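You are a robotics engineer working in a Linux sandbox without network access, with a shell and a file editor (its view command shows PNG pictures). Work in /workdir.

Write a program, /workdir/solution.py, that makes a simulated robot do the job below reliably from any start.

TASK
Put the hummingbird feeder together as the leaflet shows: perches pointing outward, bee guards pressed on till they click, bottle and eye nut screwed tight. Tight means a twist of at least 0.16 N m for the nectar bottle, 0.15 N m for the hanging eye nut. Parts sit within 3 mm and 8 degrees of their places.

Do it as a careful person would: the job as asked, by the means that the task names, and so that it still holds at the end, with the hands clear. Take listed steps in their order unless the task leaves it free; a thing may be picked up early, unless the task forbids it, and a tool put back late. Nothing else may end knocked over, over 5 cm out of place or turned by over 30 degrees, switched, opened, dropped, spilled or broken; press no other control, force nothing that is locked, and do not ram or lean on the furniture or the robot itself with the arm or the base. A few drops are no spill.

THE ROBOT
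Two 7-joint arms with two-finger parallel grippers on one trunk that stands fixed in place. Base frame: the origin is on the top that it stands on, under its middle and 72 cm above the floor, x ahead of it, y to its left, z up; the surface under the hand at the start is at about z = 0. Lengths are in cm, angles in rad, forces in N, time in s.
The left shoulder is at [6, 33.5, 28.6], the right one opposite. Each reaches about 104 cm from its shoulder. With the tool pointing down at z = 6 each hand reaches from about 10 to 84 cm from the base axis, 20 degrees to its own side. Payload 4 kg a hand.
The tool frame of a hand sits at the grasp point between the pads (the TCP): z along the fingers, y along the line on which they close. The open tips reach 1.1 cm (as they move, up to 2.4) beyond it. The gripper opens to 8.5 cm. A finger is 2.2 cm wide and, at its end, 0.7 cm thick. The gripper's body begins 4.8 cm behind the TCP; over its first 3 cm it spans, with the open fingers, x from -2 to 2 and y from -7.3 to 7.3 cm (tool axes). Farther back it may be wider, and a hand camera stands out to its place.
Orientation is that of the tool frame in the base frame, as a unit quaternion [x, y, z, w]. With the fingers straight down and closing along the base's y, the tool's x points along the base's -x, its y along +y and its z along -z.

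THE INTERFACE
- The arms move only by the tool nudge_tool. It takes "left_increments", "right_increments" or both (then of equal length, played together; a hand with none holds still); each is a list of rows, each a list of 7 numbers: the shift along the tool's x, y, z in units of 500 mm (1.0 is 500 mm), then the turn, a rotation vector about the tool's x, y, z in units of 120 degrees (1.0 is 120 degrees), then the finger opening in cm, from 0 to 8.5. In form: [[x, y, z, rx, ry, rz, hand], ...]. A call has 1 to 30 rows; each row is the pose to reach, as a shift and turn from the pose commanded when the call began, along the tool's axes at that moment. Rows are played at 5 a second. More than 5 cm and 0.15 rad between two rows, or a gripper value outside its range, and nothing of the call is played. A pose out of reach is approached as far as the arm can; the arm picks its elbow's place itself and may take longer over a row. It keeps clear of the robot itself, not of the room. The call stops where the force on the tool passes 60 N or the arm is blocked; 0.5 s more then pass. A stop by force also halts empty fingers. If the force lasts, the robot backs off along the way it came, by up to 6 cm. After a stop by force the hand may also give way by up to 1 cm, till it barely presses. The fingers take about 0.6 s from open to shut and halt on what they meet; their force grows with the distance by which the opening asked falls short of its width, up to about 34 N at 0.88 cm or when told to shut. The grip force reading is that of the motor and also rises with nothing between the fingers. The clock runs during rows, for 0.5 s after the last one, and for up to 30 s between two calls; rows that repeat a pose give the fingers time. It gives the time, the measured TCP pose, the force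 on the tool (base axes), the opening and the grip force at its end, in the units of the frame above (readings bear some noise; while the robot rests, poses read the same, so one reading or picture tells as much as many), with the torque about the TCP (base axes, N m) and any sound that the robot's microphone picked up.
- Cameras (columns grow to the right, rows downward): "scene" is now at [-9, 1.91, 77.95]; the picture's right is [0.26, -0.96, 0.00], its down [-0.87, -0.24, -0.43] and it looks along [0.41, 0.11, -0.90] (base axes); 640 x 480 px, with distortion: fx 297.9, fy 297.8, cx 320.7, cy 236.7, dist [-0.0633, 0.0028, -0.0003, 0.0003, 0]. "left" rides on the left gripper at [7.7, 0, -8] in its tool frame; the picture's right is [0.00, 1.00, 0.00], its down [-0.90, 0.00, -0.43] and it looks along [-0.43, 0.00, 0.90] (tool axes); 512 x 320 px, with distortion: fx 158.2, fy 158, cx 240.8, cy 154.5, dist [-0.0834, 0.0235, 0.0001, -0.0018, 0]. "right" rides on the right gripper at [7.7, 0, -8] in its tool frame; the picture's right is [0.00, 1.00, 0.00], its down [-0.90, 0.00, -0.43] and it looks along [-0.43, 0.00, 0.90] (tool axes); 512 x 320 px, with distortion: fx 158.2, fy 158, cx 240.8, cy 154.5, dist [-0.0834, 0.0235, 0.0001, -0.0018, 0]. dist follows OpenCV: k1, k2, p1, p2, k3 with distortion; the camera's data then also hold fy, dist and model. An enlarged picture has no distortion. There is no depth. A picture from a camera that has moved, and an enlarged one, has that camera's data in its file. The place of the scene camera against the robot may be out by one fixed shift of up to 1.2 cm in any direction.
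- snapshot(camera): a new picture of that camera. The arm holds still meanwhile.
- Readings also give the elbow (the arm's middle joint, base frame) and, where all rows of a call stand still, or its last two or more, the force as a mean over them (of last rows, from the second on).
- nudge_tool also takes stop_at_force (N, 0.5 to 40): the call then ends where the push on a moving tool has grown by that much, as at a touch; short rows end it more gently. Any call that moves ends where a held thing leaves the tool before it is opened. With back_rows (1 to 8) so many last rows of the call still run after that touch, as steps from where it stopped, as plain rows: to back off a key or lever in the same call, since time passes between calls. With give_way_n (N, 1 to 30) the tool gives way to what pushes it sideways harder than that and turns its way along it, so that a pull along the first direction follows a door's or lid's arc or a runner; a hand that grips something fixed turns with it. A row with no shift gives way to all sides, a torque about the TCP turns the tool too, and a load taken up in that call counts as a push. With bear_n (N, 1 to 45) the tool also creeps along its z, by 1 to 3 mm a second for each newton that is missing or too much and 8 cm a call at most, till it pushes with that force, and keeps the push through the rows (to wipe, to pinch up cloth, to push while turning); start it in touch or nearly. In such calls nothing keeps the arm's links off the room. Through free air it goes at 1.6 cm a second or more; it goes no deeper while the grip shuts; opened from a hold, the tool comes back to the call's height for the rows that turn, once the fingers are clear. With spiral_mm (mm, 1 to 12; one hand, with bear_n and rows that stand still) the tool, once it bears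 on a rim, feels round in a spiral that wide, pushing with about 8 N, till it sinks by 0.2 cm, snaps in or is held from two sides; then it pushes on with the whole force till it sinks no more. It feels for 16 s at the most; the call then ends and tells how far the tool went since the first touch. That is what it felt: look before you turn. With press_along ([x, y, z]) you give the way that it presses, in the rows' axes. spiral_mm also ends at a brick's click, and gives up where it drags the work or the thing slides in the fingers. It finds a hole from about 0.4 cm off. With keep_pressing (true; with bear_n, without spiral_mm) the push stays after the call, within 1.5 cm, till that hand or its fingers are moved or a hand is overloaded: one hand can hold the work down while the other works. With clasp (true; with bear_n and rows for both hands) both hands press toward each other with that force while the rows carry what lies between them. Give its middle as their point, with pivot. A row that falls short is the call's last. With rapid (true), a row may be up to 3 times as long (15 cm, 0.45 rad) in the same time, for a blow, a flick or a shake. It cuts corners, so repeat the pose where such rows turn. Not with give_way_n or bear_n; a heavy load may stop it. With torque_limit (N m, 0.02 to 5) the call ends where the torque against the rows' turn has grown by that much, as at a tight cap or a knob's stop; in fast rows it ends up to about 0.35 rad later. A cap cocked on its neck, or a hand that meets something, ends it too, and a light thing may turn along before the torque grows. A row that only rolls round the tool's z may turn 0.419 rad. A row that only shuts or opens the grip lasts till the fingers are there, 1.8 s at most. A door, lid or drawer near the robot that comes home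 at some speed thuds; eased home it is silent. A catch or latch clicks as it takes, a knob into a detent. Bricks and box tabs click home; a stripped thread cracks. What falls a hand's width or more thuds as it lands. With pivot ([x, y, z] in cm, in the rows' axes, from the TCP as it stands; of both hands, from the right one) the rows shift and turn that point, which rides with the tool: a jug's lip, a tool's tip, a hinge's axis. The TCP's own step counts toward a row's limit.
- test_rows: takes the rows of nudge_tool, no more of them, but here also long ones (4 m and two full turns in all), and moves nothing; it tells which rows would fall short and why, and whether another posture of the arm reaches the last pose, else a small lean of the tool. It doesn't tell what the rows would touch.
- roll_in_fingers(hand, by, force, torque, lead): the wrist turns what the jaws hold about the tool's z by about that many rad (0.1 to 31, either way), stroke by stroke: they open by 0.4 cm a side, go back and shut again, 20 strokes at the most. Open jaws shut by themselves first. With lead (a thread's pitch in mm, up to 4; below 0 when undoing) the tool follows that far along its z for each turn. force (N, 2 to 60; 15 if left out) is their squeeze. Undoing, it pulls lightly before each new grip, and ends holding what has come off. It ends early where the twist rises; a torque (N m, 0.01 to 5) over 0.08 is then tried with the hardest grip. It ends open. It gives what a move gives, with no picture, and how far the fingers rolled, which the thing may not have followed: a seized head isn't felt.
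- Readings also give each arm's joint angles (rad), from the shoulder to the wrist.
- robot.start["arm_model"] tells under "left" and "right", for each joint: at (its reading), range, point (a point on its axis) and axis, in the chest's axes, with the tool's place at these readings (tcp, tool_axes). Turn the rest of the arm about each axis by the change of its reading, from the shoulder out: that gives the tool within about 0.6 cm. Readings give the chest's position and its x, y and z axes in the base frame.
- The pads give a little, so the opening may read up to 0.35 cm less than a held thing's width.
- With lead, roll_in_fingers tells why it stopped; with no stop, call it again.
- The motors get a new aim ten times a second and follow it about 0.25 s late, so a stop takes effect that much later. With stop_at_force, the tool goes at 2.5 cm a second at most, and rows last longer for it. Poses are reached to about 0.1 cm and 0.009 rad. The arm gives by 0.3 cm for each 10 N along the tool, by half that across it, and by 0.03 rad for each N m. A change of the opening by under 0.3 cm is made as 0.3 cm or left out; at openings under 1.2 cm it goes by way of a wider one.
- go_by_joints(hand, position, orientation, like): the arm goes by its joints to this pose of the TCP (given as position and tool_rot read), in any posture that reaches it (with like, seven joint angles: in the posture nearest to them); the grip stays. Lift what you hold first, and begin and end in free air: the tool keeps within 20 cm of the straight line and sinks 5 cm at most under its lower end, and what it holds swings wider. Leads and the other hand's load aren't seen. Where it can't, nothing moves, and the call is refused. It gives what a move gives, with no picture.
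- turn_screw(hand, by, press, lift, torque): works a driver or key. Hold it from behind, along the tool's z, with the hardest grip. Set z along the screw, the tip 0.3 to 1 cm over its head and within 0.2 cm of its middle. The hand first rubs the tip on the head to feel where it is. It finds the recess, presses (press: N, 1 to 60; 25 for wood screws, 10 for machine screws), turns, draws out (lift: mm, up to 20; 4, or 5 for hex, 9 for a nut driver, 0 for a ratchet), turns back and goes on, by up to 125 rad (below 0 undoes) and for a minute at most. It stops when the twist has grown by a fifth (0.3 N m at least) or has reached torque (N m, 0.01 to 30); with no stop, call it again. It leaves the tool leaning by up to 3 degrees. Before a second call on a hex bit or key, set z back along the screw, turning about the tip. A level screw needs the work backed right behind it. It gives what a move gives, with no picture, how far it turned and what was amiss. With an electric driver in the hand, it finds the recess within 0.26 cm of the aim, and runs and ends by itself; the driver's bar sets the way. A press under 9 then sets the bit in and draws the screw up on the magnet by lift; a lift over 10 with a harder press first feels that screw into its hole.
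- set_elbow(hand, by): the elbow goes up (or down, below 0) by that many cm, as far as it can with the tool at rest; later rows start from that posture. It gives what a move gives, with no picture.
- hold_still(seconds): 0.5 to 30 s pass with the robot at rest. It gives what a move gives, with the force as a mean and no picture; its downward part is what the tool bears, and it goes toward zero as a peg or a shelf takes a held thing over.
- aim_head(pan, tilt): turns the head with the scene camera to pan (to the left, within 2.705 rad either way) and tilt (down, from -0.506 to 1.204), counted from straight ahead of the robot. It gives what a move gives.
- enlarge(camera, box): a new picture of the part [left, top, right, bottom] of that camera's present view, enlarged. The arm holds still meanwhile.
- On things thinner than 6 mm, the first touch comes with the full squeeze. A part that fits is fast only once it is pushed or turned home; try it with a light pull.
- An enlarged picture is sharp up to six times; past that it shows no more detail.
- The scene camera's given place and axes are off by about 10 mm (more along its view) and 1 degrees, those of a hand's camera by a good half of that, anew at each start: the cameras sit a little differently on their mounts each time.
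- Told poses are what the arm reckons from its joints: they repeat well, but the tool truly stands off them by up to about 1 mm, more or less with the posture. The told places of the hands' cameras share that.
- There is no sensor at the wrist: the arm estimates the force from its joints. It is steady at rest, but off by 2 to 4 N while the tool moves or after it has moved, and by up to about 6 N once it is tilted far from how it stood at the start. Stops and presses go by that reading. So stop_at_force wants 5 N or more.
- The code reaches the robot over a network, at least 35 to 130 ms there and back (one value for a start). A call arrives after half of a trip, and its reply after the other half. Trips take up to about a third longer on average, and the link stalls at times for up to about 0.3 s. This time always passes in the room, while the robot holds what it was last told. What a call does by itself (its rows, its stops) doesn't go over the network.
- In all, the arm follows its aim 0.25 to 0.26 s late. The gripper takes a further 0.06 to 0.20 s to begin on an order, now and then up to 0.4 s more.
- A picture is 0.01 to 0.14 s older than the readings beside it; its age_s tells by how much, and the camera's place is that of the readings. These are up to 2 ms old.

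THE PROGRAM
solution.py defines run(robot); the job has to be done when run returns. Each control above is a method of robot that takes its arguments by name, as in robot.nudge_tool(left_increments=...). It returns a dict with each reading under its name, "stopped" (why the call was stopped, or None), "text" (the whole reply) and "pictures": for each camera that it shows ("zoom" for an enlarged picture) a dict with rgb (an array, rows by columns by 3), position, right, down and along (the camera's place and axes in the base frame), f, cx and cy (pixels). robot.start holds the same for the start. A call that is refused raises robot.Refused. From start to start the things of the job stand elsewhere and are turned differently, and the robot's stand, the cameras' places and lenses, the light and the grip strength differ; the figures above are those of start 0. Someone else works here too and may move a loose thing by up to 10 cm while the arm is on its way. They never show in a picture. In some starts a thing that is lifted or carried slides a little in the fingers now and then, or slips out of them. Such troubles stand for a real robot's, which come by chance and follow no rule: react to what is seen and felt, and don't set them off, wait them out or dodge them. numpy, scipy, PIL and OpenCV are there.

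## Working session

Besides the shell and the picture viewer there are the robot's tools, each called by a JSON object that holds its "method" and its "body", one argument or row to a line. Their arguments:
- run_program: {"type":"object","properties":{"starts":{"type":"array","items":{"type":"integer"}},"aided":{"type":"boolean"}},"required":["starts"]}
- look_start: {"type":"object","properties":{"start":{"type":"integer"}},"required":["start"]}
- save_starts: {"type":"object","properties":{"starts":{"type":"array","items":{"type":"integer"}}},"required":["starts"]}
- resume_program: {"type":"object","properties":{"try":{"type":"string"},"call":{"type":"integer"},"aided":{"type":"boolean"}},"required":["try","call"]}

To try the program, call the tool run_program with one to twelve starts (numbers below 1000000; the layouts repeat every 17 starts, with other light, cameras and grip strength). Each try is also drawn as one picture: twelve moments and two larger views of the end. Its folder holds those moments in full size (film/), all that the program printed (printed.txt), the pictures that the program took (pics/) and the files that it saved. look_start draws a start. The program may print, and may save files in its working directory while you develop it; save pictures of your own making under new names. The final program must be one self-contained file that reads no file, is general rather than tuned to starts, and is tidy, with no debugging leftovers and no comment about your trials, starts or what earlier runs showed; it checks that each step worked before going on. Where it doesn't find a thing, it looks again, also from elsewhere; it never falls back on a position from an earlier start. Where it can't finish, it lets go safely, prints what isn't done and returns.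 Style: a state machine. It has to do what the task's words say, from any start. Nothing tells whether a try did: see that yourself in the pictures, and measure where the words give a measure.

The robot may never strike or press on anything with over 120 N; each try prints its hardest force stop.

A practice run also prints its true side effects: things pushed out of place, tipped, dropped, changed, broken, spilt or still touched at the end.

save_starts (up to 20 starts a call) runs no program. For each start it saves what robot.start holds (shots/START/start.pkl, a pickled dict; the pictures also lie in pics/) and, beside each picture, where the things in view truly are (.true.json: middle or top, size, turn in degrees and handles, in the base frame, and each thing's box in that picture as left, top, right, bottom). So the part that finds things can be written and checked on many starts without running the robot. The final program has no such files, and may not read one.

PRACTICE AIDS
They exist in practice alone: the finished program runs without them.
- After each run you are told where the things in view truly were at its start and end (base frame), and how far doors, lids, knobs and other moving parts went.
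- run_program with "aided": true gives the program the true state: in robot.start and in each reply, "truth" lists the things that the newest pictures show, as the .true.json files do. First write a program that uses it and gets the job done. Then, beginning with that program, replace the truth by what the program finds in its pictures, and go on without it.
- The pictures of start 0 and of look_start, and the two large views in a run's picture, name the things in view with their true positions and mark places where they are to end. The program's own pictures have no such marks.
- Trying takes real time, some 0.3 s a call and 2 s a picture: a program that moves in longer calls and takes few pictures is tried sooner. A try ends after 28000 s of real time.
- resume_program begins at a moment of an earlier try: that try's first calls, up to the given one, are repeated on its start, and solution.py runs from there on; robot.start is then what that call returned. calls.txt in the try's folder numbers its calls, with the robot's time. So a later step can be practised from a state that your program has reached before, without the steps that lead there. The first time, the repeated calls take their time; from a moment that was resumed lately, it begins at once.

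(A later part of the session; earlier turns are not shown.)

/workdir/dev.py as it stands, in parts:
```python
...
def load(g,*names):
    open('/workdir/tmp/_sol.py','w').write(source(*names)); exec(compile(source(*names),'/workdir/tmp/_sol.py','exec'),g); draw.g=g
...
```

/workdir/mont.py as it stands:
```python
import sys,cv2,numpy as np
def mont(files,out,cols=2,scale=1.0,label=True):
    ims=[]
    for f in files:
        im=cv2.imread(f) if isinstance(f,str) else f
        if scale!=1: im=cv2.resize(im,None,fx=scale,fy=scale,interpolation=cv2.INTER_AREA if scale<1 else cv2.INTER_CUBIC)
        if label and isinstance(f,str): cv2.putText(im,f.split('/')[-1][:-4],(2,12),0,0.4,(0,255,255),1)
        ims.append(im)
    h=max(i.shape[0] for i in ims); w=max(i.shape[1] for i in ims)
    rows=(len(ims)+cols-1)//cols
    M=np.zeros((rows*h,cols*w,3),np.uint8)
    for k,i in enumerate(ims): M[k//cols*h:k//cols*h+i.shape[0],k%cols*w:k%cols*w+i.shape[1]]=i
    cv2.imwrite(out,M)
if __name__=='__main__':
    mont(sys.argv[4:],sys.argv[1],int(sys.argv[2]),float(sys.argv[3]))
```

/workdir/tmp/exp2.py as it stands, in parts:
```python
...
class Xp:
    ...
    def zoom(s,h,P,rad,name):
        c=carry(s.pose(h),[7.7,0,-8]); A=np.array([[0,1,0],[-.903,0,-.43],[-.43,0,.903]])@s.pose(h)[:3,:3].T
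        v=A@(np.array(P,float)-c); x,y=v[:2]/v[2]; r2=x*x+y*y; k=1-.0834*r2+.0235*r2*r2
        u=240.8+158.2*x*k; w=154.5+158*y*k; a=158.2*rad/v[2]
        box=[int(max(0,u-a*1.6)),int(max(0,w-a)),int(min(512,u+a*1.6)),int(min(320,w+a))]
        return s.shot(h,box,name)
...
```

```bash
cd /workdir && cat tmp/devtail.py; cat dev.py | head -60; head -c 1500 runs/019_start101/calls.txt; tail -n 60 runs/019_start101/calls.txt | cut -c1-200
```

```text
# ================================================================ DEV HARNESS
import time, pickle, io, sys, traceback, base64, zlib
np.set_printoptions(precision=2,suppress=True,linewidth=200)
KINDS={k.name:k for k in (*BY_SIZE,BASIN,LEAFLET,TABLE)}
class Pk(pickle.Pickler):
    def persistent_id(s,o):
        if isinstance(o,Kind): return ('kind',o.name)
        if isinstance(o,Step): return ('step',o.kind.name)
        if isinstance(o,Solid):
            for k in KINDS.values():
                if k.solid is o: return ('solid',k.name)
        if isinstance(o,(Spy,View)): return ('none',0)
        if isinstance(o,type) and o.__name__ in ('Job','Body','Arm','World','Pilot','Thing','Eye','Chain','Plan','Goal','Visit'): return ('cls',o.__name__)
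class Up(pickle.Unpickler):
    def persistent_load(s,p):
        t,n=p
        return {'kind':lambda:KINDS[n],'solid':lambda:KINDS[n].solid,'step':lambda:[x for x in STEPS if x.kind.name==n][0],'none':lambda:None,'cls':lambda:globals()[n]}[t]()
def dumps(job):
    job.body.reading={k:v for k,v in job.body.reading.items() if k not in('pictures','arm_model','truth')}
    f=io.BytesIO(); Pk(f).dump(job); return f.getvalue()
def loads(b):
    j=Up(io.BytesIO(b)).load()
    for k,v in dict(doubted=None,inspected=False,turned=0.,idle=[]).items(): j.__dict__.setdefault(k,v)
    for a in j.body.arms: a.__dict__.setdefault('bias',np.zeros(3))
    j.pilot.__dict__.setdefault('misses',0); j.world.trunk=j.body.trunk
    if not isinstance(j.doubted,set):
        for a in j.body.arms: a.home=PARK
        if j.world.table: j.pilot.choose_homes()
        j.doubted=set(); j.todo=[(st,int(np.argmin([norm((s-x)[:3,3]) for x in st.seats]))) for st,s in j.todo]
        if j.plan: j.plan.rough=False
    return j
class D: t0=time.time(); job=None; pending=[]; out=None; n=0; log=[]; cps=[]; draw=True
def say(*a):
    print(*[f'{x:.2f}' if isinstance(x,(float,np.floating)) else x for x in a],file=D.out); D.out.flush()
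def overlay(view,things):
    im=view.rgb[:,:,::-1].clip(0,255).astype(np.uint8).copy()
    for b in things:
        if view.local(b.middle)[2]<2 or not view.shows(view.project(b.middle),-b.solid.radius*view.scale(b.middle)): continue
        o=Outline(view,b,[c for c in things if c is not b],500)
        if not len(o.points): continue
        px=o.locate()[1]
        for (x,y),r in zip(np.rint(px).astype(int),o.rim): im[y,x]=(255,0,255) if r else (255,120,0)
        cv2.putText(im,f'{b.kind.name.split()[-1][:2]}{b.score*100:.0f}',tuple(np.clip(px.max(0),10,view.size-[35,3]).astype(int).tolist()),0,.38,(255,0,0),1)
    return im
def flush():
    while D.pending and D.draw:
        n,v=D.pending.pop(0); j=D.job
        try:
            im=overlay(v,j.world.all_but()+[a.load for a in j.body.arms if a.load]+([j.world.table] if j.world.table and not v.screens else []))
            cv2.putText(im,f'{n} {D.state}',(2,12),0,.4,(0,255,255),1); cv2.imwrite(f'v{n:04d}.jpg',im)
        except Exception as e: say('overlay',repr(e))
class Spy:
    def __init__(s,robot): s._r=robot; s.start=robot.start; s.Refused=robot.Refused
    def __getattr__(s,name):
        def f(**k):
            flush()
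            try: r=getattr(s._r,name)(**k)
            except s.Refused as e:
                say('  REFUSED',name,str(e)[:300]); D.log.append((D.n,name,k,str(e))); raise
            D.n+=1
            D.log.append((D.n,name,k,{a:({c:{x:y for x,y in p.items() if x!='rgb'} for c,p in b.items()} if a=='pictures' else b) for a,b in r.items() if a!='truth'}))
            extra={a:b for a,b in r.items() if not a.startswith(('left_','right_','left j','right j','chest','head','stopped in','hardest','stops so')) and a not in('time','text','pictures','stopped','truth')}
            if name!='enlarge' and (r['stopped'] or extra): say('  ',D.n,name,(r['stopped'] or '')[:110],str(extra)[:400] if extra else '')
            return r
        return f
def after(cls,name,fn):
    old=getattr(cls,name)
    def new(*a,**k):
        t=time.process_time(); r=old(*a,**k); fn(r,time.process_time()-t,*a,**k); return r
    setattr(cls,name,new)
def p6(T): return np.r_[T[:3,3],rotvec(T[:3,:3])/DEG]
def att(T): return f'{T[:3,3]} tilt {np.arccos(np.clip(T[2,2],-1,1))/DEG:.0f}'
after(Arm,'photograph',lambda r,t,*a:D.pending.append((D.n,r)))
after(Body,'overview',lambda r,t,*a:D.pending.append((D.n,r)))
after(Pilot,'transfer',lambda r,t,s,arm,part,goal,skip=(),rough=None:say('   transfer',arm.name,'seat' if goal.step else 'aside',len(skip),'ROUGH' if rough else '',t,
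      r and f'lean {angle(r.pick.tool[:3,2],-Z)/DEG:.0f}>{angle(r.place.tool[:3,2],-Z)/DEG:.0f} w {r.width} open {r.pick.opening:.1f} {r.place.opening:.1f} to {att(r.end)}'))
def wrapd(cls,name,get,label):
    old=getattr(cls,name)
    def new(*a,**k):
        A=get(*a).copy(); r=old(*a,**k); B=get(*a); say('  ',D.n,name,r,label(A,B,*a)); return r
    setattr(cls,name,new)
dl=lambda A,B:np.r_[B[:3,3]-A[:3,3],rotvec(B[:3,:3]@A[:3,:3].T)/DEG]
wrapd(World,'track',lambda s,v,t,*a:t.pose,lambda A,B,s,v,t,*a:f'{dl(A,B)} z {t.cloud[:,2].min():.2f} s {t.score:.2f}')
after(World,'refit_feeder',lambda r,t,*a:setattr(D,'rf',r[1:]))
wrapd(World,'track_feeder',lambda s,*a:s.basin.pose,lambda A,B,s,*a:f'{dl(A,B)} s {np.array(D.rf)}')
after(World,'refit_feeder',lambda r,t,s,v,o,reach,spread:spread is SLIDING and say('    local',carry(r[0],v.focus[0])-v.focus[0],r[1],r[2]))
def rd(arm,tag):
    say('    ',D.n,tag,'p',arm.pose[:3,3],'q7',arm.q[6],'F',arm.read('contact_force'),'T',np.array2string(arm.read('ft_torque'),precision=3),'w',arm.read('grip_width'))
def dz(arm):
    j=D.job
    if arm.load and j.plan.goal.step and D.state=='insert': return (arm.pose@arm.hold)[:3,3]-j.seat_near(j.plan.end)[:3,3]
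_bear=Arm.bear
def bear(s,force,poses=(),**k):
    a=dz(s); r=_bear(s,force,poses,**k)
    if 'spiral_mm' in k: say('    spiral',a,'->',dz(s))
    return r
Arm.bear=bear
_rel=Arm.release
def release(s,o):
    if dz(s) is not None: say('    release at',dz(s))
    _rel(s,o)
Arm.release=release
_fit=fit
def fit(things,*a,**k):
    _fit(things,*a,**k); D.lastfit=things[0]
after(Job,'is_seated',lambda r,t,s,arm,part:say('  ',D.n,'seated',r,dl(part.pose,part.kind.twin_near(D.lastfit.pose,part.pose)),'s',D.lastfit.score,'seen',D.lastfit.seen))
wrapd(Arm,'measure_load',lambda s,*a:s.hold,lambda A,B,s,*a:f'{dl(A,B)} s {s.load.score:.2f} w {s.read("grip_width")} y {carry(B,s.load.solid.middle)[1]:.2f}')
after(Job,'stroke',lambda r,t,s,arm,span:say('    ',D.n,f'stroke {r:.2f}/{span:.2f} turned {s.turned:.1f} z {s.part.pose[2,3]:.2f} tcp {arm.pose[:3,3]} q7 {arm.q[6]:.2f} idle {s.idle[-1]:.2f} w {arm.width}',s.fast))
after(Job,'measure_twist',lambda r,t,s,arm:say('    ',D.n,'twist',r))
after(Job,'gauge',lambda r,t,s,tool:say('    gauge',r[2,3]-tool[2,3]))
after(Job,'start_thread',lambda r,t,s,seat:say('    thread',r,s.turned,dz(s.plan.arm),[round(c[3][s.plan.arm.name+'_position'][2],2) for c in D.log[-5:]]))
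wrapd(World,'find_feeder',lambda s,*a:s.basin.pose,lambda A,B,s,*a:f'{dl(A,B)}')
_re=refine_eye
def refine_eye(eye,*a):
    A=eye.fix.copy(); r=_re(eye,*a); say('   refine_eye',p6(A),'->',p6(eye.fix)); return r
def state_line(j,name):
    flush(); D.state=name
    D.cps.append((D.n,name,dumps(j)))
    p=j.part
    say(f'[{len(D.cps)-1}] #{D.n} t={j.body.reading["time"]:.0f} cpu={time.process_time():.0f} w={time.time()-D.t0:.0f} {name}',f'{p.kind.name} {att(p.pose)} s {p.score:.2f}' if p and name in('look','make_plan') else '')
def save():
    pickle.dump((D.log,D.cps),open('log.pkl','wb'))
def devrun(j,state):
    while state:
        state_line(j,state.__name__)
        if state.__name__=='choose': save()
        try: state=state()
        except (Trouble, ValueError, IndexError, cv2.error) as e:
            say('TROUBLE',e if isinstance(e,Trouble) else traceback.format_exc()); print('Trouble:',str(e)[:90])
            j.troubles+=1
            state=j.recover if j.troubles<getattr(D,"most",8) else j.give_up
        if j.body.reading['time']>getattr(D,'limit',2600) or time.time()-D.t0>getattr(D,'wall',4500): say('LIMIT'); print('LIMIT'); break
        if hasattr(D,'stop') and state and D.stop(j,state.__name__): break
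    state_line(j,'end')
RESUME=None
def setup(job): pass
def run(robot):
    D.out=open('log.txt','w'); spy=Spy(robot)
    try:
        if RESUME:
            D.n,name,b=RESUME; job=D.job=loads(zlib.decompress(base64.b64decode(b))); job.body.robot=spy; job.body.reading.update(robot.start)
        else:
            job=D.job=Job(spy); name='survey'
        setup(job); devrun(job,getattr(job,name))
    except Exception:
        say(traceback.format_exc()); print(traceback.format_exc()[-600:])
    save()
"""Offline helpers."""
import glob,json,pickle,sys,time,cv2,numpy as np
from mont import mont
np.set_printoptions(precision=2,suppress=True,linewidth=170)
def source(*names): return ''.join(open(f).read() for f in sorted(glob.glob('/workdir/src/*.py')) if not names or f.split('/')[-1][0] in names)
def load(g,*names):
    open('/workdir/tmp/_sol.py','w').write(source(*names)); exec(compile(source(*names),'/workdir/tmp/_sol.py','exec'),g); draw.g=g
def pic(path):
    d=json.load(open(path[:-4]+'.json')); d['rgb']=cv2.imread(path)[:,:,::-1]; return d
def draw(view,things,others=(),k=1,label=False):
    im=cv2.resize(view.rgb[:,:,::-1].clip(0,255).astype(np.uint8),None,fx=k,fy=k,interpolation=cv2.INTER_CUBIC if k>1 else cv2.INTER_AREA)
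    for b in things:
        o=draw.g['Outline'](view,b,[c for c in (*others,*things) if c is not b],1200)
        if not len(o.points): continue
        _,px,_=o.locate()
        for p,r in zip(px,o.rim):
            x,y=np.rint((p+.5)*k-.5).astype(int); im[y:y+1+(k>1.5),x:x+1+(k>1.5)]=(255,0,255) if r else (255,120,0)
        if label: cv2.putText(im,f'{b.kind.name.split()[-1][:2]}{b.score*100:.0f}',tuple(((px.max(0))*k).astype(int).tolist()),0,.38,(255,0,0),1)
    return im
def truth(s):
    T=[]
    for f in glob.glob(f'/workdir/shots/{s%17}/pics/*.true.json'):
        for t in json.load(open(f))['things']:
            if not any(t['centre']==u['centre'] for u in T): T.append(t)
    return T
1 2.6 s go_by_joints
2 5.6 s go_by_joints
3 6.8 s aim_head
4 6.9 s enlarge
5 7.1 s enlarge
6 7.2 s enlarge
7 7.4 s enlarge
8 7.5 s enlarge
9 7.7 s enlarge
10 7.8 s enlarge
11 8.0 s enlarge
12 8.1 s enlarge
13 19.1 s go_by_joints
14 22.6 s go_by_joints
15 23.7 s hold_still
16 23.9 s enlarge
17 36.7 s go_by_joints
18 37.9 s hold_still
19 38.0 s enlarge
20 48.2 s go_by_joints
21 49.3 s hold_still
22 49.4 s enlarge
23 61.3 s go_by_joints
24 62.4 s hold_still
25 62.6 s enlarge
26 66.3 s nudge_tool
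27 67.4 s hold_still
28 67.5 s enlarge
29 69.6 s nudge_tool
30 73.0 s go_by_joints
31 76.5 s go_by_joints
32 77.6 s hold_still
33 77.7 s enlarge
34 91.3 s go_by_joints
35 92.4 s hold_still
36 92.5 s enlarge
37 101.9 s go_by_joints
38 103.0 s hold_still
39 103.2 s enlarge
40 115.1 s go_by_joints
41 116.3 s hold_still
42 116.4 s enlarge
43 120.8 s nudge_tool
44 121.9 s hold_still
45 122.0 s enlarge
46 124.3 s nudge_tool
47 127.7 s go_by_joints
48 127.8 s enlarge
49 132.8 s go_by_joints
50 136.4 s go_by_joints
51 136.5 s enlarge
52 142.5 s go_by_joints
53 142.6 s enlarge
54 146.5 s go_by_joints
55 146.6 s enlarge
56 157.7 s go_by_joints
57 161.7 s go_by_joints
58 162.9 s hold_still
59 163.1 s enlarge
60 169.4 s go_by_joints
61 173.7 s go_by_joints
62 174.9 s hold_still
63 175.0 s enlarge
64 176.7 s enlarge
65 184.2 s go_by_joints
66 185.3 s hold_still
67 185.4 s enlarge
68 193.6 s nudge_tool
69 195.8 s go_by_joints
70 196.9 s hold_still
71 197.1 s enlarge
72 198.2 s nudge_tool
73 200.6 s nu936 1761.5 s enlarge
937 1762.9 s enlarge
938 1764.2 s hold_still
939 1764.4 s enlarge
940 1765.7 s enlarge
941 1767.0 s hold_still
942 1767.2 s enlarge
943 1768.4 s enlarge
944 1769.8 s hold_still
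945 1769.9 s enlarge
946 1771.4 s enlarge
947 1772.7 s hold_still
948 1772.8 s enlarge
949 1774.2 s enlarge
950 1775.5 s hold_still
951 1775.7 s enlarge
952 1777.2 s enlarge
953 1778.6 s hold_still
954 1778.7 s enlarge
955 1780.4 s enlarge
956 1781.7 s hold_still
957 1781.9 s enlarge
958 1783.3 s enlarge
959 1784.7 s hold_still
960 1784.8 s enlarge
961 1786.5 s enlarge
962 1787.8 s hold_still
963 1788.0 s enlarge
964 1789.4 s enlarge
965 1790.9 s hold_still
966 1791.0 s enlarge
967 1792.6 s enlarge
968 1793.9 s hold_still
969 1794.1 s enlarge
970 1795.8 s enlarge
971 1797.2 s hold_still
972 1797.3 s enlarge
973 1798.7 s enlarge
974 1800.0 s hold_still
975 1800.1 s enlarge
976 1801.5 s enlarge
977 1802.8 s hold_still
978 1803.0 s enlarge
979 1804.4 s enlarge
980 1805.8 s hold_still
981 1805.9 s enlarge
982 1807.2 s enlarge
983 1808.6 s hold_still
984 1808.7 s enlarge
985 1810.2 s enlarge
986 1811.6 s hold_still
987 1811.7 s enlarge
988 1813.2 s enlarge
989 1814.6 s hold_still
990 1814.7 s enlarge
991 1816.3 s enlarge
992 1817.6 s hold_still
993 1817.8 s enlarge
994 1819.5 s enlarge
995 1823.7 s go_by_joints
```

```bash
cd /workdir && awk 'NR>420' runs/019_start20013/calls.txt | cut -c1-110 | awk '{print}' | grep -n -i -E "click|aim_head|thud" | head -40; wc -l runs/019_start20013/calls.txt; grep -c click runs/019_start20013/calls.txt
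```

```text
81:501 1043.8 s aim_head
194:614 1419.7 s aim_head
285:705 1685.1 s aim_head
401:821 2023.9 s aim_head
845 runs/019_start20013/calls.txt
0
```

```bash
cd /workdir && python - <<'E'
import glob,json,cv2,numpy as np
from mont import mont
fs=sorted(glob.glob('runs/019_start20013/pics/*zoom.png'),key=lambda f:int(f.split('/')[-1].split('_')[0]))
calls=[l.split() for l in open('runs/019_start20013/calls.txt')]
en=[(int(c[0]),float(c[1])) for c in calls if c[3]=='enlarge']
print(len(fs),len(en), fs[:3])
for k,(f,(n,t)) in enumerate(zip(fs,en)):
    if 780<t<1300:
        d=json.load(open(f[:-4]+'.json')); p=np.array(d['position']); a=np.array(d['along']); 
        hit=p-a*p[2]/a[2]
        print(k,n,t,p.round(),hit[:2].round(),round(d['f']))
E
cat mont.py
```

```text
289 289 ['runs/019_start20013/pics/005_zoom.png', 'runs/019_start20013/pics/006_zoom.png', 'runs/019_start20013/pics/007_zoom.png']
122 404 781.5 [ 57. -11.  19.] [58. -2.] 802
123 405 781.8 [ 57. -11.  19.] [58. -2.] 223
124 408 784.5 [ 56. -13.  18.] [57. -5.] 565
125 414 792.9 [ 57. -12.  20.] [58. -4.] 238
126 415 793.8 [ 57. -12.  20.] [58. -4.] 932
127 419 797.9 [ 58. -13.  20.] [58. -3.] 237
128 426 816.4 [54. 21. 23.] [54.  4.] 330
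129 427 817.3 [54. 21. 23.] [54.  4.] 923
130 430 828.4 [54.  3. 24.] [54. 20.] 819
131 433 859.2 [31.  7. 23.] [31.  3.] 332
132 434 860.2 [31.  7. 23.] [31.  3.] 909
133 439 881.4 [24. -6. 16.] [31. -2.] 927
134 447 892.2 [44. -6. 19.] [52. -3.] 783
135 448 892.5 [44. -6. 19.] [52. -3.] 249
136 451 895.5 [42. -6. 18.] [49. -4.] 553
137 457 904.1 [43. -7. 19.] [50. -3.] 254
138 458 904.8 [43. -7. 19.] [50. -3.] 895
139 462 909.3 [41. -4. 20.] [51. -4.] 272
140 469 920.6 [39. -7. 23.] [36. -5.] 369
141 473 930.0 [77. 16. 23.] [63.  8.] 389
142 476 942.5 [45. 12. 23.] [62. 12.] 348
143 477 943.3 [45. 12. 23.] [62. 12.] 912
144 480 953.1 [62.  7. 24.] [47. 16.] 865
145 485 985.1 [16. 22. 23.] [12. 22.] 370
146 491 999.3 [ 20. -31.  20.] [ 13. -35.] 203
147 495 1017.6 [38.  2. 16.] [49.  8.] 348
148 496 1018.8 [38.  2. 16.] [49.  8.] 930
149 499 1032.3 [54.  2. 23.] [54. 19.] 865
150 502 1043.9 [-9.  1. 78.] [25.  6.] 753
151 503 1044.0 [-9.  1. 78.] [25.  6.] 841
152 504 1044.0 [-9.  1. 78.] [25.  6.] 758
153 505 1044.1 [-9.  1. 78.] [25.  6.] 800
154 506 1044.2 [-9.  1. 78.] [25.  6.] 885
155 507 1044.3 [-9.  1. 78.] [25.  6.] 804
156 508 1044.4 [-9.  1. 78.] [25.  6.] 746
157 509 1044.5 [-9.  1. 78.] [25.  6.] 834
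158 510 1044.6 [-9.  1. 78.] [25.  6.] 750
159 513 1055.5 [ 47. -10.  23.] [ 63. -10.] 208
160 514 1056.4 [ 47. -10.  23.] [ 63. -10.] 192
161 517 1064.3 [40. 20. 19.] [64.  6.] 330
162 518 1065.9 [40. 20. 19.] [64.  6.] 929
163 521 1075.7 [61.  8. 24.] [46. 17.] 833
164 525 1107.9 [77. 11. 25.] [72. 14.] 388
165 529 1117.9 [ 82. -26.  37.] [ 88. -29.] 331
166 532 1124.3 [54.  3. 23.] [54. 19.] 330
167 533 1125.2 [54.  3. 23.] [54. 19.] 929
168 536 1136.3 [55. 21. 24.] [54.  4.] 824
169 540 1155.8 [70. 22. 23.] [70.  6.] 388
170 544 1167.8 [ 62. -31.  48.] [ 69. -36.] 438
171 547 1172.5 [54. 12. 25.] [48. 12.] 330
172 548 1173.5 [54. 12. 25.] [48. 12.] 923
173 551 1182.7 [41. 20. 19.] [64.  6.] 820
174 555 1210.8 [64. 21. 23.] [64.  4.] 388
175 558 1217.1 [61. -6. 23.] [45. -6.] 222
176 559 1218.0 [61. -6. 23.] [45. -6.] 204
177 562 1223.7 [54. 28. 19.] [54.  0.] 348
178 563 1224.8 [54. 28. 19.] [54.  0.] 924
179 566 1232.2 [59.  5. 24.] [50. 20.] 863
180 569 1244.0 [72.  9. 23.] [55.  9.] 392
181 573 1256.5 [ 8. -9. 20.] [ 1. -5.] 204
182 578 1266.7 [46. -2. 19.] [60. 21.] 349
183 579 1268.0 [46. -2. 19.] [60. 21.] 930
184 582 1275.8 [61. 15. 24.] [47.  7.] 862
import sys,cv2,numpy as np
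def mont(files,out,cols=2,scale=1.0,label=True):
    ims=[]
    for f in files:
        im=cv2.imread(f) if isinstance(f,str) else f
        if scale!=1: im=cv2.resize(im,None,fx=scale,fy=scale,interpolation=cv2.INTER_AREA if scale<1 else cv2.INTER_CUBIC)
        if label and isinstance(f,str): cv2.putText(im,f.split('/')[-1][:-4],(2,12),0,0.4,(0,255,255),1)
        ims.append(im)
    h=max(i.shape[0] for i in ims); w=max(i.shape[1] for i in ims)
    rows=(len(ims)+cols-1)//cols
    M=np.zeros((rows*h,cols*w,3),np.uint8)
    for k,i in enumerate(ims): M[k//cols*h:k//cols*h+i.shape[0],k%cols*w:k%cols*w+i.shape[1]]=i
    cv2.imwrite(out,M)
if __name__=='__main__':
    mont(sys.argv[4:],sys.argv[1],int(sys.argv[2]),float(sys.argv[3]))
```

```bash
cd /workdir && python - <<'E'
import glob,json,cv2,numpy as np
from mont import mont
fs=sorted(glob.glob('runs/019_start20013/pics/*zoom.png'),key=lambda f:int(f.split('/')[-1].split('_')[0]))
mont([fs[k] for k in (128,129,130,141,142,143,144,147,148,149,164,169)],'tmp/a.png',3,0.75)
print(cv2.imread(fs[128]).shape)
E
```

```text
(320, 512, 3)
```

View /workdir/tmp/a.png

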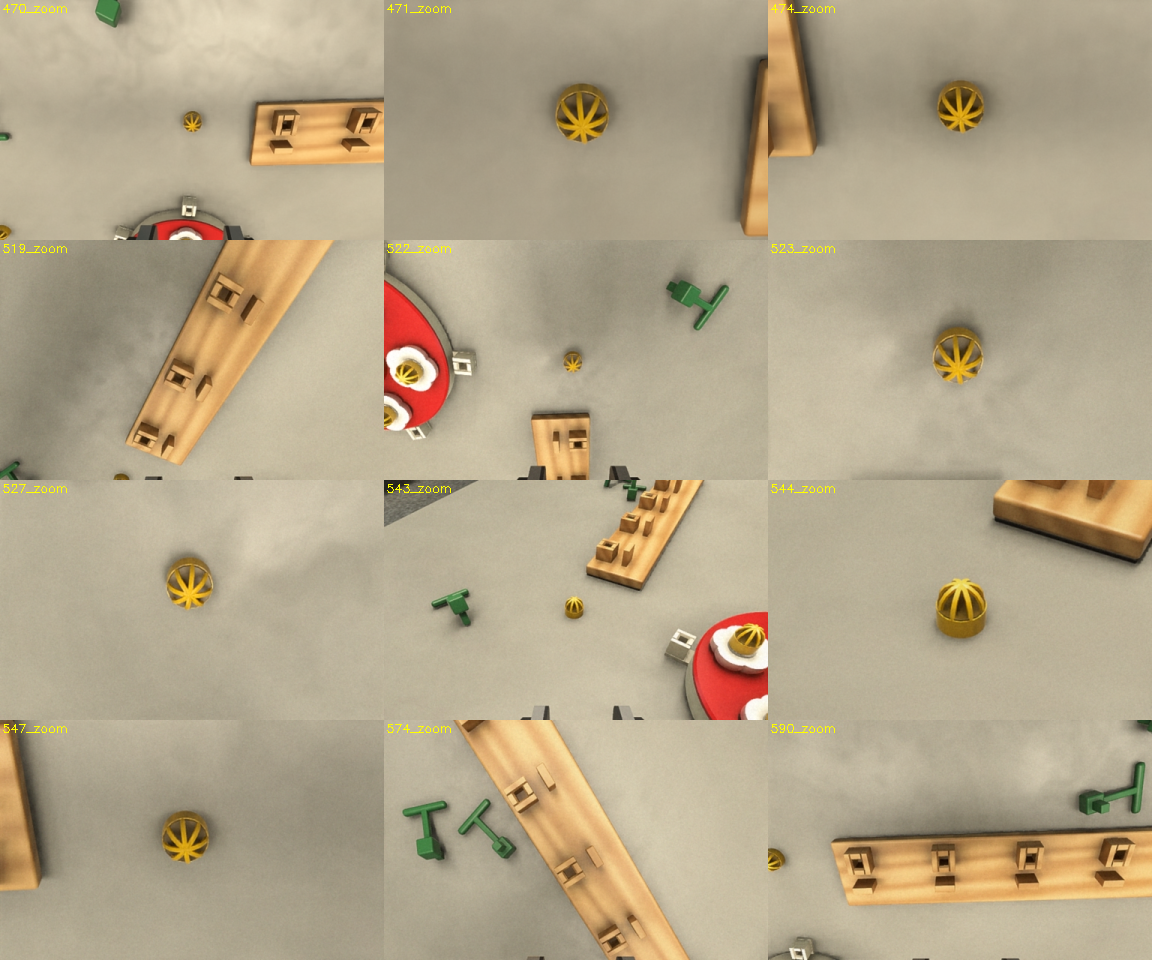

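```bash
cd /workdir && cat src/f_finding.py
```

```text
# ---------------------------------------------------------------- finding things

GOOD, SURE = 0.45, 0.62


def stitch(tiles, size=(1920, 1440)):
    """One picture made of enlarged parts of the same view, the middle one in the middle of the list."""
    def lens(picture):
        return np.array([[picture["f"], 0, picture["cx"]], [0, picture["f"], picture["cy"]], [0, 0, 1]])

    whole = dict(tiles[len(tiles) // 2], cx=size[0] / 2, cy=size[1] / 2, rgb=np.zeros((*size[::-1], 3), np.uint8))
    for tile in tiles:
        mapping = lens(whole) @ told_pose(whole)[:3, :3].T @ told_pose(tile)[:3, :3] @ np.linalg.inv(lens(tile))
        part = cv2.warpPerspective(np.ascontiguousarray(tile["rgb"]), mapping, size, borderMode=cv2.BORDER_REPLICATE)
        filled = cv2.warpPerspective(np.ones(tile["rgb"].shape[:2], np.uint8), mapping, size) > 0
        shared = filled & whole["rgb"].any(axis=2)
        gain = np.median((whole["rgb"][shared] + 1.0) / (part[shared] + 1.0)) if shared.sum() > 500 else 1.0
        whole["rgb"][filled] = np.clip(part[filled] * gain, 1, 255)
    return whole


def polygon(corners, step):
    """Points along a closed line, and its directions there."""
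    corners = np.asarray(corners, float)
    sides = np.roll(corners, -1, axis=0) - corners
    counts = np.ceil(norm(sides) / step).astype(int)
    points = [corner + np.outer((np.arange(n) + 0.5) / n, side) for corner, side, n in zip(corners, sides, counts)]
    return np.vstack(points), np.repeat(unit(sides), counts, axis=0)


def circle(radius, height, count=40):
    return [(radius * np.cos(a), radius * np.sin(a), height) for a in np.arange(count) * 2 * PI / count]


def grid(middle, reach, step):
    """Points on the table about a middle."""
    steps = np.arange(-reach, reach + step / 2, step)
    return np.array([(middle[0] + x, middle[1] + y, 0.0) for x in steps for y in steps])


def vote(view, line, spots, yaws, shrink, apart=5.0, count=4):
    """The poses on the table at which a line of edges agrees best with the picture."""
    field = np.pad(view.field(shrink) * np.isinf(view.depth[::shrink, ::shrink, None]), ((1, 1), (1, 1), (0, 0)))
    scores = np.zeros((len(yaws), len(spots)))
    offsets = (spots @ view.pose[:3, :3]).astype(np.float32)
    for row, yaw in zip(scores, yaws):
        points = view.local(carry(turn(Z * yaw), line[0])).astype(np.float32)
        for point, way in zip(points, carry(turn(Z * yaw), line[1]) @ view.pose[:3, :3]):
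            local = offsets + point
            cells = np.clip(view.pixels(local) / shrink + 1.5, 0, np.array(field.shape[1::-1]) - 1).astype(int)
            nx, ny = local[:, 1] * way[2] - local[:, 2] * way[1], local[:, 2] * way[0] - local[:, 0] * way[2]
            fx, fy = field[cells[:, 1], cells[:, 0]].T
            row += (fx * (nx * nx - ny * ny) + fy * 2 * nx * ny) / (nx * nx + ny * ny + 1e-9)
    poses = []
    while len(poses) < count and scores.max() > 0:
        yaw, spot = np.unravel_index(scores.argmax(), scores.shape)
        poses.append(shift(spots[spot]) @ turn(Z * yaws[yaw]))
        scores[:, norm(spots - spots[spot]) < apart] = 0
    return poses


def reaches_for(view, thing, doubt):
    """Search widths in pixels for a fit that starts up to `doubt` cm off."""
    scale = view.scale(thing.middle)
    return np.geomspace(max(doubt * scale, 2.0), max(0.03 * scale, 1.2), 4 if doubt * scale > 4 else 3)


def best_spin(view, thing, others, reach=0.4):
    """Turns a thing about its own z axis, and slides it, to where its edges agree best."""
    start, tried = thing.pose, []
    count = int(np.clip(thing.kind.period * thing.solid.radius / 0.35, 5, 16))
    for spin in wrap(np.arange(count) * thing.kind.period / count, thing.kind.period):
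        thing.pose = start @ turn(Z * spin)
        tried.append((slide(view, thing, reach, others), thing.pose))
    thing.pose = max(tried, key=lambda pair: pair[0])[1]


def find_table(view):
    corners = np.array([(-1, -1, 0), (1, -1, 0), (1, 1, 0), (-1, 1, 0)]) * np.r_[TABLE_SIZE / 2, 0]
    spots = grid((25, 0), 60, 2.5)
    spots = spots[(norm(spots) < 62) & (spots[:, 0] > -10)]
    coarse = view.around(view.on_level(view.size / 2, 0), 999, 3)
    tones = np.dstack(hues(coarse.rgb))

    def tones_at(points):
        return sample(tones, coarse.project(points[coarse.open_to(points)])[None])[0]

    grey = np.median(tones_at(grid((25, 0), 20, 2)), axis=0)
    tables = [Thing(TABLE, pose, 3.0)
              for pose in vote(view, polygon(corners, 7), spots, np.arange(0, PI, 2 * DEG), 12, count=6)]
    for table in tables:
        fit([table.expect((3, 3, 0.02, 0.001, 0.001, 0.1))], [coarse], (6, 4, 3))
        border = tones_at(np.vstack([carry(table.pose, polygon(corners - inset * np.sign(corners), 2)[0])
                                     for inset in (3, 6)]))
        table.score *= table.seen * np.mean((np.abs(border - grey) < (0.07, 0.07, 0.6)).all(axis=1)) ** 3
    return max(tables, key=lambda table: table.score, default=None)


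def on_table(table, points, margin=0.0):
    return (np.abs(carry(inverse(table.pose), points)[..., :2]) < TABLE_SIZE / 2 - margin).all(axis=-1)


def find_leaflet(view, table):
    sheet = carry(SHEET, [(0, -21.2, 0), (0, 21.2, 0), (0, 21.2, 30.3), (0, -21.2, 30.3)])
    spots = grid(table.middle, 76, 1.5)
    spots = spots[on_table(table, spots, 8)]
    coarse = view.around(table.middle, 999, 4)
    found = []
    for back in heading(table.pose) + np.array([PI / 2, -PI / 2]):
        for pose in vote(view, polygon(sheet, 4), spots, back + np.arange(-45, 46, 3) * DEG, 9, count=3):
            found.append(Thing(LEAFLET, pose, 3.0))
            fit([found[-1].expect((3, 3, 0.02, 0.001, 0.001, 0.2))], [coarse], (6, 4, 2))
    printed = np.maximum(coarse.stain("red"), coarse.stain("green"))
    found = [thing for thing in found if printed[coarse.silhouette(shapes([thing]))].sum() > 100]
    return max(found, key=lambda thing: thing.score * thing.seen, default=None)


def find_basin(view, spots, others=(), riders=()):
    """The basin, standing at one of the spots on the table; riders are (kind, pose in its frame) pairs."""
    rim = polygon(circle(7.2, 2.35) if riders else circle(6.82, 2.0), 2)
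    scale = view.scale(spots.mean(axis=0))
    found = []
    for pose in vote(view, rim, spots, [0.0], int(np.clip(0.5 * scale, 2, 14))):
        basin = Thing(BASIN, pose)
        near = view.around(basin.middle, 12, 14)
        best_spin(near, basin, [*others, *(Thing(kind, pose @ seat)
                                           for kind, seat in riders if not seat[:2, 3].any())], 0.8)
        tops = [Thing(kind, basin.pose @ seat) for kind, seat in riders[:1]]
        fit([basin.expect(FLAT)], [near], reaches_for(near, basin, 0.3), others, riders=tops)
        basin.score = np.mean([thing.score * min(2 * thing.seen, 1) for thing in (basin, *tops)])
        found.append(basin)
    return max(found, key=lambda thing: thing.score, default=None)


def sight_basin(view, basin):
    """The bare basin's pose as one view alone shows it, not far from where it was."""
    found, trials = find_basin(view, grid(basin.middle, 6, 0.4)), []
    if not found:
        raise Trouble("the basin is no longer where it was")
    for depth in (0, -1, 1):
        trials.append(Thing(BASIN, shift(depth * unit(found.middle - view.pose[:3, 3])) @ found.pose))
        fit([trials[-1].expect(FREE)], [view], (5, 3, 2, 1.2))
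        if trials[-1].score > 0.7:
            break
    return BASIN.twin_near(max(trials, key=lambda trial: trial.score).pose, basin.pose)


def calibrate_eye(eye, views, poses, basin):
    """Fits a camera's correction and the basin's pose to views and what each shows; tells whether they agree."""
    for attempt in range(4):
        basin.pose = align_eye(eye, views, [sight_basin(view, basin) for view in views] if attempt else poses,
                               BASIN.solid)
        fit([basin.expect(FLAT)], views, (4, 2, 1.2), eyes=[eye])
        if basin.score > 0.68:
            break
    return basin.score > 0.55


def refine_eye(eye, views, basin, close_up, tool):
    """Makes a camera's correction hold at the fingers as well as at the basin, given a close-up of the shut fingers."""
    tips, anchor, before = Thing(FINGERTIPS, tool).expect(FIXED), Thing(BASIN, basin.pose), eye.fix
    close_up = close_up.focused(carry(tool, (1.1, 0, 1.0)), 2.2)
    close_up.screens = []
    slide(close_up, tips, 0.45, level=False)
    fit([anchor, tips], [close_up, *(view.focused(basin.middle, 10) for view in views)], (3, 2, 1.5), eyes=[eye])
    if tips.score > 0.45 and anchor.score > 0.9 * basin.score:
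        basin.pose = anchor.pose
    else:
        eye.fix = before


def unexplained(view, colour, things):
    """The stain of a colour that none of the things accounts for, and the pixels that tell nothing."""
    def painted(kinds):
        return view.silhouette([(solid, thing.pose) for thing in things if thing.kind in kinds
                                for paint, solid in thing.kind.paints if paint == colour], rim)

    rim = 1 + 0.2 * view.scale(view.on_level(view.size / 2, 0))
    robot = np.isfinite(view.depth) | view.silhouette(view.screens, rim)
    taken = painted((*BY_SIZE, LEAFLET))
    if colour == "white":
        covered = view.silhouette(shapes(thing for thing in things if thing.kind is COVER))
        taken |= robot | (painted([BASIN]) & ~covered)
    tall = [thing for thing in things if thing.kind not in (COVER, RACK, STAND, BASIN)]
    return view.stain(colour) * ~taken, taken | robot | view.silhouette(shapes(tall))


def level_at(view, spot, others):
    """The height of the flat top that a view shows where it shows a spot."""
    levels = [(thing, thing.pose[2, 3] + DECKS[thing.kind]) for thing in others if thing.kind in DECKS]
    return max((level for thing, level in levels
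                if thing.distance(view.on_level(view.project([spot]), level), 1.0)[0] < 0.3), default=0.0)


def shadows(view, kind, spot, reach, others):
    """Poses about a spot whose silhouettes cover most of the unexplained stain, the likeliest first."""
    size = kind.solid.radius
    near = view.around(spot, size + reach + 1, min(14 / size, 0.8 / kind.spacing))
    stain, blank = (cv2.resize(np.float32(image), tuple(near.size), interpolation=cv2.INTER_AREA)
                    for image in unexplained(view.around(spot, size + reach + 1, 16), kind.colour, others))
    worth = np.where(blank > 0.5, 1.2 * stain - 0.2, 2 * stain - 1 + 0.4 * (kind is MOAT))
    half, span = int(1.25 * size * near.scale(spot)) + 2, int(reach * near.scale(spot)) + 1
    corner = np.rint(near.project(spot)).astype(int) - half - span
    cells = np.stack(np.meshgrid(*[np.arange(2 * (half + span) + 1)] * 2), -1) + corner
    worth = cv2.remap(worth, np.float32(cells), None, cv2.INTER_NEAREST, borderValue=-0.1)
    windows = np.lib.stride_tricks.sliding_window_view(worth, (2 * half + 1,) * 2).reshape((2 * span + 1) ** 2, -1)
    attitudes = shift(Z * level_at(view, spot, others) * (size < 4)) @ kind.attitudes
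    middles, poses = carry(attitudes, [kind.solid.middle])[:, 0], attitudes.copy()
    poses[:, :3, 3] += near.on_level(near.project(spot), middles[:, 2:]) - middles
    lens = np.column_stack([near.focal * np.eye(3, 2), np.r_[near.centre - near.project(spot) + half + 0.5, 1]])
    cameras = np.float32(lens @ (inverse(near.pose) @ poses)[:, :3])
    cloud = np.float32(np.vstack([kind.solid.cloud.T, np.ones(len(kind.solid.cloud))]))
    stamps = np.zeros((len(poses), (2 * half + 1) ** 2), np.float32)
    for batch in np.array_split(np.arange(len(poses)), len(poses) // 100 + 1):
        rays = cameras[batch] @ cloud
        marks = np.clip(rays[:, :2] / np.maximum(rays[:, 2:], 1), 0, 2 * half).astype(np.int32)
        stamps[batch[:, None], marks[:, 1] * (2 * half + 1) + marks[:, 0]] = 1
    scores = stamps @ windows.T
    moves = np.column_stack(np.divmod(scores.argmax(axis=1), 2 * span + 1)[::-1]) - span
    places, scores = near.on_level(corner + half + span + moves, middles[:, 2:]), scores.max(axis=1)
    likely = scores > np.maximum(0.6 * scores.max(), 0.1 * stamps.sum(axis=1))
    return [(shift(places[k] - middles[k]) @ attitudes[k], kind.ranks[k]) for k in np.argsort(-scores) if likely[k]]


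def filled(view, thing, others):
    """How well a thing's silhouette and the stain of its colour agree."""
    near = view.around(thing.middle, thing.solid.radius + 1, 16)
    stain, blank = unexplained(near, thing.kind.colour, others)
    inside = near.silhouette([(thing.solid, thing.pose)])
    about = cv2.dilate(np.uint8(inside), np.ones((2 * int(0.5 * near.scale(thing.middle)) + 1,) * 2, np.uint8)) > 0
    telling = inside & (~blank | (stain > 0.5))
    return stain[telling].sum() / (max(telling.sum(), 0.6 * inside.sum()) + 0.5 * stain[about & ~inside].sum() + 4)


def rate(view, thing, others):
    """How well a fitted thing explains a view, from 0 to 1."""
    colour = filled(view, thing, others) if view.open_to(thing.middle) else 0.0
    return thing.score * min(1.0, colour / 0.7) * min(1.0, thing.seen / 0.4)


def neighbours(things, point, reach):
    return [thing for thing in things if norm(thing.middle - point) < reach + thing.solid.radius]


def varied(hints, kind, count):
    """The likeliest of the hints that differ from each other, beginning with the ways of lying at rest."""
    long_axis = X if kind.period > PI else Z
    firsts = [hint for rank in (USUAL, RESTING) for hint in [hint for hint in hints if hint[1] == rank][:1]]
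    chosen = []
    for pose, rank in firsts + hints[:300]:
        if len(chosen) < count and all(
                angle(pose[2, :3], other[2, :3]) + angle(pose[:3, :3] @ long_axis, other[:3, :3] @ long_axis) > 0.6
                for other, _ in chosen):
            chosen.append((pose, rank))
    return chosen


def readings(view, kind, spot, reach, others, guesses=(), tries=4):
    """Things of a kind, in different attitudes, that might explain a view about a spot; their scores tell how well."""
    size = kind.solid.radius
    others = neighbours(others, spot, size + reach + 8)
    hints = varied(shadows(view, kind, spot, reach, others), kind, tries)
    view = view.around(spot, size + reach + 1.5, 24 if size < 4 else 12)
    for pose, rank in hints[:1] + [(guess, LEANING) for guess in guesses] + hints[1:]:
        thing = Thing(kind, pose)
        if size < 4 and view.scale(spot) < 14:
            thing.score = filled(view, thing, others) - (0.07, 0.18, 0.24)[rank]
        else:
            if 0 < kind.period < PI / 2:
                best_spin(view, thing, others, 0.3 + 0.04 * size)
            fit([thing.expect(FLAT if rank != LEANING and size > 4 else LOOSE)], [view],
                reaches_for(view, thing, 0.2 + 0.03 * size), others)
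            thing = settled(view, thing, others)
            thing.score *= plausibility(thing)
        yield thing


def plausibility(thing):
    """Round parts are seldom found other than in their usual rest."""
    unusual = thing.kind.period < PI and abs(thing.pose[2, 2] - thing.kind.rests[0][2, 2]) > 0.15
    return 0.92 if unusual else 1.0


def recognise(view, kind, spot, reach, others, guesses=(), tries=4):
    """The thing of a kind that best explains a view about a spot."""
    found = []
    for thing in readings(view, kind, spot, reach, others, guesses, tries):
        found.append(thing)
        if thing.score > 0.65 and kind.period < PI:
            break
    return max(found, key=lambda thing: thing.score, default=None)


def cross_check(own, other, thing, others):
    """Refits a thing that was found in its own view to agree with another; its score tells how well it does."""
    toward = own.pose[:3, 3] - thing.middle
    poses = [shift(toward * lift / toward[2]) @ thing.pose for lift in sorted(np.arange(-1.5, 3.6, 0.3), key=abs)]
    thing.pose = max(poses, key=lambda pose: filled(other, Thing(thing.kind, pose), others))
    views = [view.around(thing.middle, thing.solid.radius + 1, 24) for view in (own, other)]
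    fit([thing.expect(LOOSE)], views, (8, 5, 3, 3), others)
    ratings = []
    for view in views:
        alone = Thing(thing.kind, thing.pose)
        fit([alone.expect((0.15, 0.15, 0.05, 0.02, 0.02, 0.03))], [view], (3, 2, 1.2), others)
        ratings.append(rate(view, alone, others))
    thing.score = np.mean(ratings) * plausibility(thing)
    return thing


def best_of_both(first, second, found, others):
    """The reading of a found thing that best explains two views of it."""
    checked = []
    for own, other, reach in ((first, second, 0.5), (second, first, 2.0)):
        things = list(readings(own, found.kind, found.middle, reach, others, [found.pose] * (own is first), 5))
        checked += [cross_check(own, other, thing, others)
                    for thing in sorted(things, key=lambda thing: -thing.score)[:3]]
    return max(checked, key=lambda thing: thing.score)


def lies_flat(thing):
    """Whether a thing rests on the bare table."""
    pose, tip = thing.kind.at_rest(thing.pose)
    return tip < 0.12 and norm(pose[:3, 3] - thing.pose[:3, 3]) < 0.25


def settled(view, thing, others):
    """The thing with its rating as score, laid flat on the table if that fits about as well."""
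    thing.score = 0.9 * rate(view, thing, others)
    pose, tip = thing.kind.at_rest(thing.pose)
    if tip < 0.35:
        flat, eye = Thing(thing.kind, pose), view.pose[:3, 3]
        ray = thing.middle - eye
        flat.pose = shift(eye + ray * (flat.middle - eye)[2] / ray[2] - flat.middle) @ pose
        give = 0.003 if abs(pose[2, 2]) > 0.99 else 0.04
        fit([flat.expect((1, 1, 0.08, give, give, 1))], [view], reaches_for(view, flat, 0.12)[-2:], others)
        flat.score = rate(view, flat, others)
        if flat.score > thing.score:
            return flat
    return thing


def discover(view, kind, things, table):
    """New things of a kind in a view, and the spots of stain that stay unexplained."""
    middle = view.on_level(view.size / 2, 0)
    small = view.around(middle, 999, 2.5)
    stain = unexplained(view.around(middle, 999, 8), kind.colour, things)[0]
    ground = small.on_level(np.stack(np.meshgrid(*map(np.arange, small.size)), -1), 0.8)
    stain = cv2.resize(stain, tuple(small.size), interpolation=cv2.INTER_AREA) * on_table(table, ground, 1.0)
    size = kind.solid.radius
    found, odd = [], []
    for _ in range(2 * kind.count + 2):
        density = cv2.GaussianBlur(stain, (0, 0), min(0.5 * size, 2.0) * small.scale(middle))
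        row, column = np.unravel_index(density.argmax(), density.shape)
        if density[row, column] < (0.09 if kind in (PERCH, NUT) else 0.16):
            break
        spot = ground[row, column]
        thing = recognise(view, kind, spot, 0.8 * size + 0.3, [*things, *found], tries=3)
        if thing is not None and thing.score > GOOD and not clashes(thing, [*things, *found]):
            found.append(thing)
            stain[small.silhouette(shapes([thing]), 1) | (norm(ground - spot) < 0.4)] = 0
        else:
            odd.append(spot)
            stain[norm(ground - spot) < max(size, 2.0)] = 0
    return found, odd


def clashes(thing, others):
    """Whether much of a thing would lie in the same place as another."""
    return any(np.mean(other.distance(thing.cloud[::7], 0.3) < 0.2) > 0.45
               for other in neighbours(others, thing.middle, 0))
```

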